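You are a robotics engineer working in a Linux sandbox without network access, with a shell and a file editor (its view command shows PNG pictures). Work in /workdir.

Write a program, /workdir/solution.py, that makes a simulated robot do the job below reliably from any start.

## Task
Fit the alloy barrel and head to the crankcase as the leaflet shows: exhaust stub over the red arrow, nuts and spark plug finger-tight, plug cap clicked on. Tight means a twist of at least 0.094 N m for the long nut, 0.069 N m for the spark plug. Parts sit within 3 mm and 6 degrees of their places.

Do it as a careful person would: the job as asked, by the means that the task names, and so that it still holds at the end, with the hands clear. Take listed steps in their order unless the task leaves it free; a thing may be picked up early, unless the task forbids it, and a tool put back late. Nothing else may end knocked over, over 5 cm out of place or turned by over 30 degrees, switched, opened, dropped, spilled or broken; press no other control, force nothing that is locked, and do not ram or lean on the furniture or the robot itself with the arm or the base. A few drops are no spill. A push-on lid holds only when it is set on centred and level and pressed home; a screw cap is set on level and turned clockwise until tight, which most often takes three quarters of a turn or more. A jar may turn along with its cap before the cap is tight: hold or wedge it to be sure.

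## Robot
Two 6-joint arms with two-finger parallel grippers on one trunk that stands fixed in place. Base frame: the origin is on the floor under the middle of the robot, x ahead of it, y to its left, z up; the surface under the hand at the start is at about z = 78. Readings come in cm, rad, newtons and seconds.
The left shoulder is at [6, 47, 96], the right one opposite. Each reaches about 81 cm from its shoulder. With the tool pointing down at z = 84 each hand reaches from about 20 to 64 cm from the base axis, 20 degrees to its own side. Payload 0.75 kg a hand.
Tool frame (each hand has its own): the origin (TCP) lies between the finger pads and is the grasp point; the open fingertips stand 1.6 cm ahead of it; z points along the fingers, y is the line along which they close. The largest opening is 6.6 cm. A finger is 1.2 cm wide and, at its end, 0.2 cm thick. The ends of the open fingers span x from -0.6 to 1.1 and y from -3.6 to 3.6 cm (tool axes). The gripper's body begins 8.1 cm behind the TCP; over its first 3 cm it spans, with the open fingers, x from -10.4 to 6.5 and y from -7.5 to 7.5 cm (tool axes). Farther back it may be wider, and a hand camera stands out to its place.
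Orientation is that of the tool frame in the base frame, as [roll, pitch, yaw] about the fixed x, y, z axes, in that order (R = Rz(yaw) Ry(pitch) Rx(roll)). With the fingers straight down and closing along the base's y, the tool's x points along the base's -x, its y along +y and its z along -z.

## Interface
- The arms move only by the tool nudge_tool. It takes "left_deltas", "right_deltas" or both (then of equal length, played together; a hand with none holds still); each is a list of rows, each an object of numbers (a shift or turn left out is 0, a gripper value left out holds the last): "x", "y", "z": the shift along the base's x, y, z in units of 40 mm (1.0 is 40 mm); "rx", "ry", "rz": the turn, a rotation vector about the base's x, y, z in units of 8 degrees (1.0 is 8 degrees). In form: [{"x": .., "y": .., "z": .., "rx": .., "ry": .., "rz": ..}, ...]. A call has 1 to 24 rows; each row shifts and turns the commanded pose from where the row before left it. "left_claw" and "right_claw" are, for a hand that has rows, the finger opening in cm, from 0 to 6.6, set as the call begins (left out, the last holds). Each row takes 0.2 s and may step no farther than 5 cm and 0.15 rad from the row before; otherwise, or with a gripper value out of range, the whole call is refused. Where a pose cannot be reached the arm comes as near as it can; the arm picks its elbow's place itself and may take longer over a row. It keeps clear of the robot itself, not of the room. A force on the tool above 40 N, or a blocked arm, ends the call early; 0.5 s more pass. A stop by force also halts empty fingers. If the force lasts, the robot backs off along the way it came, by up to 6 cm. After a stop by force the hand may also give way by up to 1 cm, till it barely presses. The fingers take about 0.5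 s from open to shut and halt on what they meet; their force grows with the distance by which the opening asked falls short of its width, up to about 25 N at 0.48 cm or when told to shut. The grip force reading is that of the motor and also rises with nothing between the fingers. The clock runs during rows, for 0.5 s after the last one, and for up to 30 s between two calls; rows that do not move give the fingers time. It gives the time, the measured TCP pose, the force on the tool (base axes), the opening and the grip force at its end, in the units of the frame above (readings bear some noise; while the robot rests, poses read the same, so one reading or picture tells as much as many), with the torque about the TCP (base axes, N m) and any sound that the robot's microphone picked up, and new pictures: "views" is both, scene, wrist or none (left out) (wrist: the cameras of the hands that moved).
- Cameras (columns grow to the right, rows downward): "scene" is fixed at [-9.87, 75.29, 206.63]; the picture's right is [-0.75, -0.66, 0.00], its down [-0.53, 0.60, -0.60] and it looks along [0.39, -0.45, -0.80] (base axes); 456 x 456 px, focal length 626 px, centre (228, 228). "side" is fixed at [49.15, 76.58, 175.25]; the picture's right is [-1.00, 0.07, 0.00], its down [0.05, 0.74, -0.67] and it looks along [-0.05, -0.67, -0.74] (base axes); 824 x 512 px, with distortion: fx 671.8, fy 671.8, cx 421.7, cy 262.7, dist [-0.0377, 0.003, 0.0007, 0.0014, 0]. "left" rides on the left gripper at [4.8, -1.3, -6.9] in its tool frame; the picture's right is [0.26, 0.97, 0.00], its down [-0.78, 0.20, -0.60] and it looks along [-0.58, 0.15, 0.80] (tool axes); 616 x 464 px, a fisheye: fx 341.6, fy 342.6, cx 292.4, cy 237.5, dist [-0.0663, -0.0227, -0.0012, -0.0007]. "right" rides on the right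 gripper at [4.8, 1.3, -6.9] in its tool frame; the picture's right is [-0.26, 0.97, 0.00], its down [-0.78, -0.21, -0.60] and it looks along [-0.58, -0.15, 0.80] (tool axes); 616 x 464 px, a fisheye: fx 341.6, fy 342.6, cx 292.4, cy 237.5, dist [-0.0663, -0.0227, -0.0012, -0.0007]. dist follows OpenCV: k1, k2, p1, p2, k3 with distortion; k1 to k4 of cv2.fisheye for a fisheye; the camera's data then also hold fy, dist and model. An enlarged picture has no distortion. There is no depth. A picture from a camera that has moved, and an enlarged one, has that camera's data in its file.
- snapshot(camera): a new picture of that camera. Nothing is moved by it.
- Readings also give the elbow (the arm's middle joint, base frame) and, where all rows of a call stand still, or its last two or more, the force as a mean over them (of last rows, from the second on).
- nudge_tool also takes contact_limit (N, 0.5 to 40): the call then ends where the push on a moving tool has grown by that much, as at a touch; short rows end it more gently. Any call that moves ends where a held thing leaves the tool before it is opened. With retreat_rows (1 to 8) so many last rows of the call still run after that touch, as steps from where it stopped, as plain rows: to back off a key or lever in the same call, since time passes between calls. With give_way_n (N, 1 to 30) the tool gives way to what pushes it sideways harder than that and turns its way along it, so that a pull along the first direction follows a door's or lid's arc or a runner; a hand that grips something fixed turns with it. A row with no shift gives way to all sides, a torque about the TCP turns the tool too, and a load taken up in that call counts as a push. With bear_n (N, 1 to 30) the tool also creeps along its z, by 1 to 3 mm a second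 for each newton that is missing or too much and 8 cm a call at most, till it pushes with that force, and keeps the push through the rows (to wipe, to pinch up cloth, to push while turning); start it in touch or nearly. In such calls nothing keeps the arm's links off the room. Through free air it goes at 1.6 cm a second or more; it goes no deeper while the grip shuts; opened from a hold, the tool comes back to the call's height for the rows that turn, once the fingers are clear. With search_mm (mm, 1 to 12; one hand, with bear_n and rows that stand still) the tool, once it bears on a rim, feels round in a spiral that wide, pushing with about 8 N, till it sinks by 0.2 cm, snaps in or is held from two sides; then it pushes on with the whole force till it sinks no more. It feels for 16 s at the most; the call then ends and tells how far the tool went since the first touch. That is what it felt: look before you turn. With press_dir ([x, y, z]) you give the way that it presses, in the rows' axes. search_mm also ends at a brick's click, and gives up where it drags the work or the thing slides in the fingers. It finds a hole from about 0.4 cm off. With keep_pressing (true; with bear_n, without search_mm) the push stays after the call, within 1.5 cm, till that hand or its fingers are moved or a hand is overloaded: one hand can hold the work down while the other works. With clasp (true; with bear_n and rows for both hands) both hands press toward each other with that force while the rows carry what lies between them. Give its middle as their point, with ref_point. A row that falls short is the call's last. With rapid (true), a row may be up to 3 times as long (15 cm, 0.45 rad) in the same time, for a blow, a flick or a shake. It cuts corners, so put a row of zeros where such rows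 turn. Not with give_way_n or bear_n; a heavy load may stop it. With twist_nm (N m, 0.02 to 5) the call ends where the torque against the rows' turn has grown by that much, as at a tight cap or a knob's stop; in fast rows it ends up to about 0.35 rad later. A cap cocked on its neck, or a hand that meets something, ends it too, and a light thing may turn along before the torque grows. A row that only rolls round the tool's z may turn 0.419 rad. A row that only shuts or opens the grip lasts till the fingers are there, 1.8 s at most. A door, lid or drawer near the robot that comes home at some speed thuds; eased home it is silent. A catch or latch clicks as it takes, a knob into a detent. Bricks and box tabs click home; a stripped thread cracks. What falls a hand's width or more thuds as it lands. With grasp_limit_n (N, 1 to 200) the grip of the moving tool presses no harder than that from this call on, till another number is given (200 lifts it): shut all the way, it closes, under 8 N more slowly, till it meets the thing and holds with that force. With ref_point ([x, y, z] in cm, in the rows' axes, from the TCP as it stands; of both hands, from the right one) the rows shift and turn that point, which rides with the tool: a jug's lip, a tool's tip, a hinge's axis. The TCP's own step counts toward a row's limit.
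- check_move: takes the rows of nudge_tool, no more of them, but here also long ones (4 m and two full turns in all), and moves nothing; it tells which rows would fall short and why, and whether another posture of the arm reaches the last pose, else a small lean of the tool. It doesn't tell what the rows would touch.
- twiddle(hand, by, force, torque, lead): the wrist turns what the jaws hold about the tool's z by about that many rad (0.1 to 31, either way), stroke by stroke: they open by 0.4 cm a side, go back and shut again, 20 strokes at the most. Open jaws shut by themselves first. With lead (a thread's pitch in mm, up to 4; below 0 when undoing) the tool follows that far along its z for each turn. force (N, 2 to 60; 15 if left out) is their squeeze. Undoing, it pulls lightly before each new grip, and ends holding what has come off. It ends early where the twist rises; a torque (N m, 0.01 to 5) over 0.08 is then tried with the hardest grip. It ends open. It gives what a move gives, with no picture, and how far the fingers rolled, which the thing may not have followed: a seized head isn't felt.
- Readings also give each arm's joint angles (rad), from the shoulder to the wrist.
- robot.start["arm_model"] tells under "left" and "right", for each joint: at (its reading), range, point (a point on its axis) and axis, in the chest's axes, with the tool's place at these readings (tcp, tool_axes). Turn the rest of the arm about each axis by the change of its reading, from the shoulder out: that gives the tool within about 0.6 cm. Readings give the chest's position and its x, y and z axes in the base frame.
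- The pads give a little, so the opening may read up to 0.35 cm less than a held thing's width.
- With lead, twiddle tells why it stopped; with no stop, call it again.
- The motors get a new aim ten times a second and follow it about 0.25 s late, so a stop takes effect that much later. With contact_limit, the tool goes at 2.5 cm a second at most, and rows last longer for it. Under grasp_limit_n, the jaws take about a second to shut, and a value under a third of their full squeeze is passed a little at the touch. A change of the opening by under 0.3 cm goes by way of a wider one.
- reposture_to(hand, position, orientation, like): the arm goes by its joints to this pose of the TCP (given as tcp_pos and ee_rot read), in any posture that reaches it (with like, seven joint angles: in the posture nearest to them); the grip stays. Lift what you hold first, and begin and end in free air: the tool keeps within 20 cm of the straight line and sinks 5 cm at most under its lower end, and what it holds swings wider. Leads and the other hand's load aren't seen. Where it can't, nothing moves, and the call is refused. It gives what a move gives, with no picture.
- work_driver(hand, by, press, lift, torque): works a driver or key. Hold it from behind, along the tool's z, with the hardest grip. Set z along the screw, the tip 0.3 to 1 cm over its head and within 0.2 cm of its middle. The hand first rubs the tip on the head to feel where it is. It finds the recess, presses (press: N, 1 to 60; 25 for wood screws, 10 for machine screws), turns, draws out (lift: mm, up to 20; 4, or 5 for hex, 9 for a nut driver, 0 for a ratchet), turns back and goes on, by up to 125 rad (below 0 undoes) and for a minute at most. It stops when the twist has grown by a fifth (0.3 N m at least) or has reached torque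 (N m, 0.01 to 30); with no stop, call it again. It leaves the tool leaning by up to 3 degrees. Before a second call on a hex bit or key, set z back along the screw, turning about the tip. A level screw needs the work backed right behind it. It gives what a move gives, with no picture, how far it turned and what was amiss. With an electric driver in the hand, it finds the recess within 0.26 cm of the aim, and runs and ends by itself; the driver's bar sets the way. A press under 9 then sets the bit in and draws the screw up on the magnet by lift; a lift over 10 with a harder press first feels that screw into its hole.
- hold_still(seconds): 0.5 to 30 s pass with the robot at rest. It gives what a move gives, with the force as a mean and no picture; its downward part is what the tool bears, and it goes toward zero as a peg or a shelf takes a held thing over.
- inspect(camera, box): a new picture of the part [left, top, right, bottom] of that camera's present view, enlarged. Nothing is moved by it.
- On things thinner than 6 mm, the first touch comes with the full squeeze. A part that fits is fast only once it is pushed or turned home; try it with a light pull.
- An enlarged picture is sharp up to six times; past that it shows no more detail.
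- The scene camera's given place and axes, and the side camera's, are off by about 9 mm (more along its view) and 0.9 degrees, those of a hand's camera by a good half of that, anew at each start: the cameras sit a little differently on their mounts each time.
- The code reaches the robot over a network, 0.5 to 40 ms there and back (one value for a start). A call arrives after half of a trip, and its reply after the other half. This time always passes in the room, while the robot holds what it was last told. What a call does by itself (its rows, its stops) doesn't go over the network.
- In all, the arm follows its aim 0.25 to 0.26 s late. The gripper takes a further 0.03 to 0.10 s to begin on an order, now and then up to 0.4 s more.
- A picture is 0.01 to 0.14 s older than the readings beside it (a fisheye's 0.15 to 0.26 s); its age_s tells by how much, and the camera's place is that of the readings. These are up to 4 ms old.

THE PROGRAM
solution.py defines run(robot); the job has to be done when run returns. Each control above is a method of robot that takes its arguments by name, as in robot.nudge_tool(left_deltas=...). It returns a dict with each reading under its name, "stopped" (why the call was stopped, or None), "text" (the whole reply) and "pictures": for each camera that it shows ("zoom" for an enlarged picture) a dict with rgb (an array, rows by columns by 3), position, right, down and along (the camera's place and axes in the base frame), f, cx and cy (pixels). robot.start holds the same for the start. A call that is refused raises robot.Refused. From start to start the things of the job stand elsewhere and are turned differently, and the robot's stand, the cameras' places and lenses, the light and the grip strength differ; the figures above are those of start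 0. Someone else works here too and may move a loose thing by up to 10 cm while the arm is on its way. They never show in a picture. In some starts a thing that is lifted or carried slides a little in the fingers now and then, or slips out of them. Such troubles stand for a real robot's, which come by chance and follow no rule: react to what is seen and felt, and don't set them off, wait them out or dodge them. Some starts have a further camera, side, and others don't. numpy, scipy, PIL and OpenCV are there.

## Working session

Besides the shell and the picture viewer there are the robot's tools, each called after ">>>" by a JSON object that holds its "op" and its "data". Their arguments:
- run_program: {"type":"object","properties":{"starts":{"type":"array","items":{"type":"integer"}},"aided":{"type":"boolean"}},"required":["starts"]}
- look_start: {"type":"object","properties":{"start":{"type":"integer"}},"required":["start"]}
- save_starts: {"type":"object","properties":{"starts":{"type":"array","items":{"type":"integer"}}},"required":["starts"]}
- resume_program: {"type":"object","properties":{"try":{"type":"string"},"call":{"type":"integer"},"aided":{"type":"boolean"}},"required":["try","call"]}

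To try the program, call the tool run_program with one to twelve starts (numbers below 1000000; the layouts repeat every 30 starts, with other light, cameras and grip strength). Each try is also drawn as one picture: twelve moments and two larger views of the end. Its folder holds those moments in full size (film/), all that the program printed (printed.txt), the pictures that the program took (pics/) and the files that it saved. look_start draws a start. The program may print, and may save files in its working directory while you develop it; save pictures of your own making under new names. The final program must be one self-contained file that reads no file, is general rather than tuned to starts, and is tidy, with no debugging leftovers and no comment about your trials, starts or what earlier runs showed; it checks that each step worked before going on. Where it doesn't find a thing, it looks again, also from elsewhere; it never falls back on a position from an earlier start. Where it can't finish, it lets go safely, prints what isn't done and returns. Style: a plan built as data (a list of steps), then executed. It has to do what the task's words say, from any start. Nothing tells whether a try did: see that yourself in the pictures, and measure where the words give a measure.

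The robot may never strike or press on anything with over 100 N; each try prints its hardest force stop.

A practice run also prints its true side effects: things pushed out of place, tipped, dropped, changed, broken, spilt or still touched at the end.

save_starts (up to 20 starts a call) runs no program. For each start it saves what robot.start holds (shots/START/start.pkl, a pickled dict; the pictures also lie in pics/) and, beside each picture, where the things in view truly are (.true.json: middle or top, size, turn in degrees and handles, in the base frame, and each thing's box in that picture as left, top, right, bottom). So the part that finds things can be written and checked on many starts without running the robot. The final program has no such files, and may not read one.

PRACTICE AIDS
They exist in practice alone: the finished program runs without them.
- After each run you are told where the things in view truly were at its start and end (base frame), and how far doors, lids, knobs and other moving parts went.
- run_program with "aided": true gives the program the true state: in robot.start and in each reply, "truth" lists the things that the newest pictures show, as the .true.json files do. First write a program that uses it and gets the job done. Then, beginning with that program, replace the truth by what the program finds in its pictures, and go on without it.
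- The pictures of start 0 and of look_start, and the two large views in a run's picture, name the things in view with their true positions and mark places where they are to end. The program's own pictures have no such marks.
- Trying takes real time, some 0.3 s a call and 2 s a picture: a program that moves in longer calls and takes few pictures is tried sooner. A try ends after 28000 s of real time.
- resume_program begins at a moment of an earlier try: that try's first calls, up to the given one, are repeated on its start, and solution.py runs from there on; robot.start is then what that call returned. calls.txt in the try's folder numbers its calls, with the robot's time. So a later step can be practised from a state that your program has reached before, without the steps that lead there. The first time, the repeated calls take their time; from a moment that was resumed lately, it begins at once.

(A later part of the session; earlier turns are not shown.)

```bash
cd /workdir && ls && wc -l src/*
```

```text
exp
fix.py
pics
resume.txt
runs
shots
solution.py
src
start0
tools
   222 src/a_geom.py
   286 src/b_arm.py
   163 src/c_fit.py
   144 src/d_shapes.py
   104 src/e_kinds.py
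    74 src/f_calibrate.py
   193 src/g_scene.py
   146 src/h_recognise.py
   296 src/i_sight.py
   346 src/j_hands.py
   276 src/k_job.py
  2250 total
```

```bash
cd /workdir && cat src/a_geom.py src/b_arm.py
```

```text
import collections
import functools
import itertools
import math

import cv2
import numpy as np
from scipy.sparse.csgraph import dijkstra
from scipy.spatial import ConvexHull, cKDTree

cv2.setNumThreads(1)

# ---------------------------------------------------------------- geometry (cm, rad)

DEG = np.pi / 180
EX, EY, EZ = np.eye(3)
norm = np.linalg.norm


def unit(v):
    v = np.asarray(v, float)
    return v / np.maximum(norm(v, axis=-1, keepdims=True), 1e-12)


def wrap(angle, period=2 * np.pi):
    return (angle + period / 2) % period - period / 2


def shift(x, y=None, z=None):
    pose = np.eye(4)
    pose[:3, 3] = x if y is None else (x, y, z)
    return pose


def turn(vector):
    pose = np.eye(4)
    pose[:3, :3] = cv2.Rodrigues(np.asarray(vector, float))[0]
    return pose


def turn_of(pose):
    """The rotation vector of a pose."""
    r = pose[:3, :3]
    sine = np.array([r[2, 1] - r[1, 2], r[0, 2] - r[2, 0], r[1, 0] - r[0, 1]]) / 2
    angle = np.arctan2(norm(sine), (np.trace(r) - 1) / 2)
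    return unit(sine) * angle if angle < 3 else cv2.Rodrigues(r.copy())[0].ravel()


def inv(pose):
    out = np.eye(4)
    out[:3, :3] = pose[:3, :3].T
    out[:3, 3] = -pose[:3, 3] @ pose[:3, :3]
    return out


def apply(pose, points):
    return np.asarray(points, float) @ pose[:3, :3].T + pose[:3, 3]


def pose_of(six):
    """The pose with this shift and rotation vector."""
    pose = turn(six[3:])
    pose[:3, 3] = six[:3]
    return pose


def six_of(pose):
    return np.r_[pose[:3, 3], turn_of(pose)]


def moved(pose, six):
    """A pose after a shift, and a turn about its own origin, both in base axes."""
    out = turn(six[3:]) @ pose
    out[:3, 3] = pose[:3, 3] + six[:3]
    return out


def spun(pose, angle, point):
    """A pose after a turn about the upright through a point."""
    return shift(point) @ turn(EZ * angle) @ shift(-point) @ pose


def flat(x, y, z, yaw=0.0):
    return pose_of([x, y, z, 0, 0, yaw])


def frame(origin, z, x):
    """The pose at origin with this z axis, and its x axis as near to x as can be."""
    pose = shift(origin)
    pose[:3, 2] = unit(z)
    pose[:3, 1] = unit(np.cross(z, x))
    pose[:3, 0] = np.cross(pose[:3, 1], pose[:3, 2])
    return pose


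def blend(a, b, part):
    """The pose that lies this part of the way from a to b."""
    return moved(a, part * np.r_[(b - a)[:3, 3], turn_of(b @ inv(a))])


def apart(a, b):
    """Distance and angle between two poses."""
    return norm(a[:3, 3] - b[:3, 3]), norm(turn_of(inv(a) @ b))


def yaw_of(pose):
    return np.arctan2(pose[1, 0], pose[0, 0])


def tilt_of(pose):
    return np.arccos(np.clip(pose[2, 2], -1, 1))


def ring(radius, count=24, centre=(0, 0), start=0.0):
    angles = start + np.arange(count) * 2 * np.pi / count
    return np.c_[np.cos(angles), np.sin(angles)] * radius + centre


def rectangle(half_x, half_y, radius=0.0, centre=(0, 0), steps=5):
    """The outline of a rectangle with round corners."""
    points = []
    for k, (sx, sy) in enumerate([(1, 1), (-1, 1), (-1, -1), (1, -1)]):
        for angle in (k + np.linspace(0, 1, steps + 1 if radius else 1)) * np.pi / 2:
            points.append([sx * (half_x - radius) + radius * np.cos(angle),
                           sy * (half_y - radius) + radius * np.sin(angle)])
    return np.array(points) + centre


def at_height(outline, z):
    return np.c_[outline, np.full(len(outline), z)]


class Shape:
    """A rigid thing: points on its edges and round flanks, and convex solids that fill it."""

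    def __init__(self, spacing):
        self.spacing = spacing
        self.edges = np.zeros((0, 6))     # point, tangent
        self.flanks = np.zeros((0, 8))    # point on the axis, axis, radius, slope
        self.planes = np.zeros((0, 4))    # of all solids; inside is negative
        self.firsts = []                  # each solid's first plane
        self.solids = []                  # each solid's corners

    def _along(self, length):
        count = max(1, int(length / self.spacing + 0.37))
        return (np.arange(count)[:, None] + 0.5) / count

    def line(self, a, b):
        a, b = np.asarray(a, float), np.asarray(b, float)
        points = a + self._along(norm(b - a)) * (b - a)
        self.edges = np.r_[self.edges, np.c_[points, np.tile(unit(b - a), (len(points), 1))]]
        return self

    def loop(self, outline, z):
        points = at_height(outline, z)
        for a, b in zip(points, np.roll(points, -1, axis=0)):
            self.line(a, b)
        return self

    def circle(self, radius, z, centre=(0, 0)):
        spokes = ring(1, max(14, int(2 * np.pi * radius / self.spacing)))
        tangents = at_height(spokes[:, ::-1] * [-1, 1], 0)
        self.edges = np.r_[self.edges, np.c_[at_height(spokes * radius + centre, z), tangents]]
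        return self

    def solid(self, corners):
        planes = np.unique(ConvexHull(corners).equations.round(6), axis=0)
        self.firsts.append(len(self.planes))
        self.planes = np.r_[self.planes, planes]
        self.solids.append(corners)
        return self

    def prism(self, outline, z0, z1):
        return self.solid(np.r_[at_height(outline, z0), at_height(outline, z1)])

    def cone(self, r0, z0, r1, z1, centre=(0, 0)):
        part = self._along(z1 - z0)
        rows = np.tile([*centre, z0, 0, 0, 1, r0, (r1 - r0) / (z1 - z0)], (len(part), 1))
        rows[:, [2, 6]] += part * [z1 - z0, r1 - r0]
        self.flanks = np.r_[self.flanks, rows]
        sides = 8 if max(r0, r1) < 0.4 else 14
        return self.solid(np.r_[at_height(ring(r0, sides, centre), z0),
                                at_height(ring(r1, sides, centre), z1)])

    def add(self, other, pose):
        """Joins another shape, placed at pose, to this one."""
        r, e, f = pose[:3, :3].T, other.edges, other.flanks
        self.edges = np.r_[self.edges, np.c_[apply(pose, e[:, :3]), e[:, 3:] @ r]]
        self.flanks = np.r_[self.flanks, np.c_[apply(pose, f[:, :3]), f[:, 3:6] @ r, f[:, 6:]]]
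        self.firsts += [len(self.planes) + k for k in other.firsts]
        self.planes = np.r_[self.planes, other.planes @ inv(pose)]
        self.solids += [apply(pose, corners) for corners in other.solids]
        return self

    def hides(self, points, eye, grow=-0.015):
        """Which of the points cannot be seen from the eye, all in the shape's own frame."""
        start = (points @ self.planes[:, :3].T + self.planes[:, 3] - grow).astype(np.float32)
        rate = ((eye - points) @ self.planes[:, :3].T).astype(np.float32)
        cross = -start / np.where(rate == 0, np.float32(1e-9), rate)
        enter = np.maximum.reduceat(np.where(rate < 0, cross, 0), self.firsts, axis=1)
        leave = np.minimum.reduceat(np.where(rate < 0, 1, cross), self.firsts, axis=1)
        return (np.maximum(enter, 0) < np.minimum(leave, 1)).any(axis=1)

    def gap(self, points):
        """About how far each point lies outside the shape; negative inside."""
        outside = points @ self.planes[:, :3].T + self.planes[:, 3]
        return np.maximum.reduceat(outside, self.firsts, axis=1).min(axis=1)

    def outline(self, eye):
        """Points and tangents of the edges and silhouettes that are seen from the eye."""
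        centre, axis, radius, slope = np.split(self.flanks, [3, 6, 7], axis=1)
        height = ((eye - centre) * axis).sum(axis=1, keepdims=True)
        radial = eye - centre - height * axis
        cosine = (radius + slope * height) / np.maximum(norm(radial, axis=1, keepdims=True), 1e-9)
        sine = np.sqrt(np.maximum(0, 1 - cosine ** 2))
        rows = [self.edges]
        for side in (1, -1):
            spoke = cosine * unit(radial) + side * sine * np.cross(axis, unit(radial))
            rows.append(np.c_[centre + radius * spoke, axis + slope * spoke][sine[:, 0] > 0.1])
        rows = np.concatenate(rows)
        rows = rows[~self.hides(rows[:, :3], eye)]
        return rows[:, :3], rows[:, 3:]
# ---------------------------------------------------------------- the arms

UPPER_ARM, ELBOW_CRANK, FOREARM, HAND_LENGTH = 30.0, 5.955, 30.0, 19.96
LINKS = [(0, 0, 0), (0, 0, 0), (ELBOW_CRANK, 0, UPPER_ARM), (0, 0, FOREARM), (0, 0, 0),
         (0, 0, HAND_LENGTH)]
JOINT_AXES = [2, 1, 1, 2, 1, 2]
LOWEST = np.array([-2.9, -1.4, 0.5, -2.0, 0.25, -2.95])
HIGHEST = np.array([2.9, 1.17, 2.6, 2.0, 2.1, 2.95])
PLAY = np.array([0.001, 0.009, 0.004, 0.001, 0.001, 0.001])     # by which friction holds a joint back
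FULL_OPENING = 6.6
TIP = 1.6                           # the fingertips, ahead of the tool's origin
PAD = np.array([0.32, 0, TIP])      # the middle of their ends
ROW_KEYS, ROW_UNITS = ("x", "y", "z", "rx", "ry", "rz"), np.repeat([4, 8 * DEG], 3)


class Setback(Exception):
    """Something did not go as planned, and may be tried again."""


def link_poses(q):
    """The poses of the six links, from the shoulder; the last is the tool's."""
    poses, pose = [], np.eye(4)
    for angle, offset, axis in zip(q, LINKS, JOINT_AXES):
        c, s, (x, y, z) = math.cos(angle), math.sin(angle), offset
        pose = pose @ np.array([[c, -s, 0, x], [s, c, 0, y], [0, 0, 1, z], [0, 0, 0, 1]] if axis == 2
                               else [[c, 0, s, x], [0, 1, 0, y], [-s, 0, c, z], [0, 0, 0, 1]])
        poses.append(pose)
    return poses


def joint_rates(q, point=(0, 0, 0)):
    """How a point of the tool shifts, and the tool turns, with each joint (base axes)."""
    poses = link_poses(q)
    axes = np.array([pose[:3, k] for pose, k in zip(poses, JOINT_AXES)])
    levers = apply(poses[-1], point) - np.array([pose[:3, 3] for pose in poses])
    return np.c_[np.cross(axes, levers), axes].T


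def joints_for(pose):
    """The elbow-up joint angles for a tool pose given from the shoulder, or None."""
    x, y, z = pose[:3, 3] - HAND_LENGTH * pose[:3, 2]
    upper, crank = math.hypot(UPPER_ARM, ELBOW_CRANK), math.atan2(ELBOW_CRANK, UPPER_ARM)
    cosine = (x * x + y * y + z * z - upper ** 2 - FOREARM ** 2) / (2 * upper * FOREARM)
    if abs(cosine) >= 1:
        return None
    bend = math.acos(cosine)
    lean = (math.atan2(math.hypot(x, y), z)
            - math.atan2(FOREARM * math.sin(bend), upper + FOREARM * cosine))
    q = [math.atan2(y, x), lean - crank, bend + crank]
    r = link_poses(q)[-1][:3, :3].T @ pose[:3, :3]
    return np.array(q + [math.atan2(r[1, 2], r[0, 2]), math.acos(max(-1, min(r[2, 2], 1))),
                         math.atan2(r[2, 1], -r[2, 0])])


def lens_pixels(picture, local):
    """Where points, given in a hand camera's axes, lie in its fisheye picture."""
    angle = np.arctan2(norm(local[:, :2], axis=1), local[:, 2])[:, None]
    angle = np.minimum(angle, 1.3)
    bent = angle * (1 + sum(k * angle ** (2 * i + 2) for i, k in enumerate(picture["dist"])))
    return unit(local[:, :2]) * bent * [picture["f"], picture["fy"]] + [picture["cx"], picture["cy"]]


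class Arm:
    """One arm: its readings, the errors that they bear, and its plain moves."""

    def __init__(self, robot, side):
        self.robot, self.side = robot, side
        self.outward = 1 if side == "left" else -1
        self.shoulder = np.add(robot.start["chest position"],
                               robot.start["arm_model"][side]["point"][1])
        self.errors = np.zeros(15)        # joint offsets, shift of the stand, pose of the camera
        self.slack = np.zeros(6)          # where each joint's aim lies within its play
        self.drag = self.pushed = 0.0     # the upward force in a free descent, and beyond that at its end
        self.steady = False               # whether it has come to rest for a picture
        self.shut = False                 # whether the fingers squeeze
        self.held = self.pinch = None     # the thing in the fingers, and how it was taken
        self.grip = None                  # its pose in the tool
        self.sounds = []                  # what was heard while it moved
        self.take(robot.start)
        self.aim = link_poses(self.q)[-1]  # the commanded pose
        self.lens = robot.start["pictures"][side]
        self.mount = inv(self.tool()) @ frame(self.lens["position"], self.lens["along"],
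                                              self.lens["right"])

    def take(self, reply):
        """Notes the readings of a reply; the tool's place refines the coarse joint angles."""
        def reading(name):
            return np.array(reply[f"{self.side}_{name}"], float)
        q = np.delete(reading("joint angles"), 2) * np.where(np.equal(JOINT_AXES, 2), -self.outward, 1)
        roll, pitch, yaw = reading("ee_rot")
        tool = link_poses(q)[-1]
        miss = np.r_[reading("tcp_pos") - self.shoulder - tool[:3, 3],
                     turn_of(turn(EZ * yaw) @ turn(EY * pitch) @ turn(EX * roll) @ inv(tool))]
        weights = np.array([0.07, 0.07, 0.07, 1, 1, 1])
        rates = joint_rates(q) * weights[:, None]
        self.q = q + np.linalg.solve(rates.T @ rates + np.eye(6), rates.T @ (miss * weights))
        self.force = reading("mean force" if f"{self.side}_mean force" in reply else "wrist_force")
        self.opening = float(reading("gripper_width"))
        self.sounds += [line for line in reply["text"].splitlines() if line.startswith("heard")]
        self.reply = reply

    def heard(self, sound):
        return any(sound in line for line in self.sounds)

    def stand(self):
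        return shift(self.shoulder + self.errors[6:9])

    def tool(self, q=None):
        return self.stand() @ link_poses((self.q if q is None else q) + self.errors[:6])[-1]

    def eye(self):
        """The camera's pose in the tool."""
        return pose_of(self.errors[9:]) @ self.mount

    def load(self):
        """Points all over the thing in the fingers, in the tool's frame; None without one."""
        return apply(self.grip, self.held.kind.skin) if self.held else None

    def rates(self, point=(0, 0, 0), q=None):
        return joint_rates((self.q if q is None else q) + self.errors[:6], point)

    def solve(self, pose, leeway=0.0):
        """The joint readings at which the tool truly has this pose, or None."""
        q = joints_for(inv(self.stand()) @ pose)
        if q is None:
            return None
        q -= self.errors[:6]
        return q if (q > LOWEST - leeway).all() and (q < HIGHEST + leeway).all() else None

    def bearing(self, point):
        return math.atan2(point[1] - self.shoulder[1], point[0] - self.shoulder[0])

    def leaning(self, point, lean=0.0, roll=0.0, sway=0.0):
        """The tool's pose at a point: downward, but leaning away from the shoulder and sideways."""
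        return (shift(point) @ turn(EZ * self.bearing(point)) @ turn(EX * sway)
                @ turn(EY * (np.pi - lean)) @ turn(EZ * roll))

    def command(self, poses, claw=None, **options):
        """Shifts and turns the commanded pose by the steps between these poses, one a row."""
        steps = [np.r_[(b - a)[:3, 3], turn_of(b @ inv(a))] for a, b in zip(poses, poses[1:])]
        rows = [dict(zip(ROW_KEYS, (step / ROW_UNITS).round(6).tolist())) for step in steps]
        for step in steps:
            self.aim = moved(self.aim, step)
        self.steady = claw is None and not np.any(np.round(steps, 6))
        if claw is not None:
            options[f"{self.side}_claw"] = float(np.clip(claw, 0, FULL_OPENING))
        for first in range(0, len(rows), 24):
            self.take(self.robot.nudge_tool(**{f"{self.side}_deltas": rows[first:first + 24]},
                                            **options))
            if self.reply["stopped"]:
                self.restart()
                if "torque grew" in self.reply["stopped"]:
                    return
                raise Setback(f"the {self.side} arm was stopped: {self.reply['stopped']}")

    def restart(self):
        """Notes that the robot has set its aim to where the tool is."""
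        self.aim, self.slack, self.steady = link_poses(self.q)[-1], np.zeros(6), False

    def send(self, goals, **options):
        """Moves through these joint angles, one a row, taking up the play of joints that turn back."""
        last, poses = self.q, [link_poses(self.q + self.slack)[-1]]
        for goal in goals:
            self.slack, last = np.clip(self.slack + 2 * (goal - last), -PLAY, PLAY), goal
            poses.append(link_poses(goal + self.slack)[-1])
        self.command(poses, **options)

    def stay(self, rows=1, **options):
        self.send([self.q] * rows, **options)

    def jaws(self, opening):
        if self.shut or opening == 0 or abs(opening - self.opening) > 0.1:
            self.shut = opening == 0
            self.stay(3, claw=opening)

    def lead(self):
        """By how much the commanded pose is shifted and turned from the tool."""
        tool = link_poses(self.q)[-1]
        return np.r_[(self.aim - tool)[:3, 3], turn_of(self.aim @ inv(tool))]

    def ease(self, lead):
        """Takes a push off the tool, by going back to the lead that it had before."""
        goal = moved(link_poses(self.q)[-1], lead)
        self.command([blend(self.aim, goal, part) for part in np.linspace(0, 1, 4)])

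    def follow(self, path, speed=18.0, **options):
        """Moves along a path of joint angles, at most this fast (cm/s), easing in and out."""
        corners = np.array([self.q] + list(path))
        dense = np.concatenate([np.linspace(a, b, int(np.abs(b - a).max() / 0.05) + 1, endpoint=False)
                                for a, b in zip(corners, corners[1:])] + [corners[-1:]])
        poses = [link_poses(q)[-1] for q in dense]
        steps = np.array([apart(a, b) for a, b in zip(poses, poses[1:])]) / [0.2 * speed, 0.118]
        steps = np.maximum(steps.max(axis=1), np.abs(np.diff(dense, axis=0)).max(axis=1) / 0.2)
        gone = np.r_[0, np.cumsum(steps + 1e-9)]
        for count in itertools.count(1):
            paces = np.minimum(1, 0.5 * np.minimum(np.arange(count) + 1, count - np.arange(count)))
            if paces.sum() >= gone[-1]:
                break
        marks = np.cumsum(paces) / paces.sum() * gone[-1]
        self.send(np.array([np.interp(marks, gone, joint) for joint in dense.T]).T, **options)

    def line(self, start, end, leeway=0.0):
        """The joint angles along the straight way between two poses, or None."""
        length, angle = apart(start, end)
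        parts = np.linspace(0, 1, int(max(length / 1.5, angle / 0.15)) + 2)[1:]
        path = [self.solve(blend(start, end, part), leeway) for part in parts]
        if any(q is None for q in path) or np.abs(np.diff(path, axis=0)).max(initial=0) > 1:
            return None
        return path

    def straight(self, pose, speed=8.0, **options):
        path = self.line(self.tool(), pose, leeway=0.05)
        if path is None:
            raise Setback(f"the {self.side} arm cannot reach far enough")
        self.follow(path, speed, **options)

    def lift(self, by, speed=8.0):
        self.straight(shift(0, 0, by) @ self.tool(), speed)

    def roll(self, angle, pace, twist):
        """Turns about the pads' middle line, by pace (rad) a row; tells whether a twist (N m) ended it."""
        angles = np.linspace(0, angle, int(abs(angle) / pace) + 2)
        self.command([self.aim @ spun(np.eye(4), part, PAD) for part in angles], twist_nm=twist, rapid=pace > 0.14)
        return bool(self.reply["stopped"])

    def poise(self, pose, within, point=(0, 0, 0), tries=12):
        """Comes down to a pose, noting what force the joints' friction feigns, and settles there."""
        self.straight(pose, 5.0)
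        self.drag = self.force[2]
        self.settle(pose, within, point, tries)

    def sink(self, height, push=7.0):
        """Goes straight down to a height, or till something holds it up with this force (N), which
        it then takes off again. Tells how far above the height it is left."""
        left, lead = self.tool()[2, 3] - height, self.lead()
        for _ in range(30):
            if left < 0.04:
                break
            step, before = np.clip(max(min(left, 0.6), left / 3), 0.15, 1.2), left
            self.lift(-step, 3.0)
            left = self.tool()[2, 3] - height
            if self.force[2] < self.drag + 3:
                lead = self.lead()
            elif self.force[2] > self.drag + push * (1 if before - left < 0.5 * step else 1.6):
                break
        self.pushed = self.force[2] - self.drag
        if self.pushed > 4:
            self.ease(lead)
        return left

    def settle(self, pose, within=0.06, point=(0, 0, 0), tries=12):
        """Works against the joints' friction till a point of the tool is this near to its goal.
        The last millimetres sideways are left to the wrist, whose joints stick least."""
        for attempt in range(tries):
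            tool = self.tool()
            miss = np.r_[apply(pose, point) - apply(tool, point), turn_of(pose @ inv(tool))]
            rough = abs(miss[2]) > 0.1 + within + 0.03 * attempt or norm(miss[3:]) > (
                0.008 + 0.06 * within + 0.002 * attempt)
            if not rough and norm(miss[:2]) < within:
                return True
            step, rates = np.zeros(6), self.rates(point)
            if rough or norm(miss[:2]) > 0.3:
                step = np.linalg.solve(rates, miss)
            else:
                step[3:5] = np.linalg.solve(rates[:2, 3:5], miss[:2]) * 0.6
            self.follow([self.q + step * min(1, 0.15 / np.abs(step).max())], speed=8.0)
        return False

    def look(self, points, margin):
        """An enlarged picture, by this hand's camera, of some points and a margin round them;
        None if they are out of view."""
        if not self.steady:
            self.stay()
        camera = self.tool() @ self.eye()
        local = apply(inv(camera), np.atleast_2d(points))
        pixels, size = lens_pixels(self.lens, local), np.array(self.lens["rgb"].shape[1::-1])
        inside = ((pixels > 0) & (pixels < size)).all(axis=1)
        if not inside.any():
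            return None
        low, high = pixels[inside].min(axis=0), pixels[inside].max(axis=0)
        half = (high - low).max() / 2 + np.arctan(margin / norm(local.mean(axis=0))) * self.lens["f"]
        half = np.clip(half, 35, 190)
        middle = np.clip((low + high) / 2, half, size - half)
        box = np.r_[middle - half, middle + half].round().astype(int).tolist()
        picture = self.robot.inspect(camera=self.side, box=box)["pictures"]["zoom"]
        return View(picture, camera, [(fingers(self.opening), self.tool())])
```

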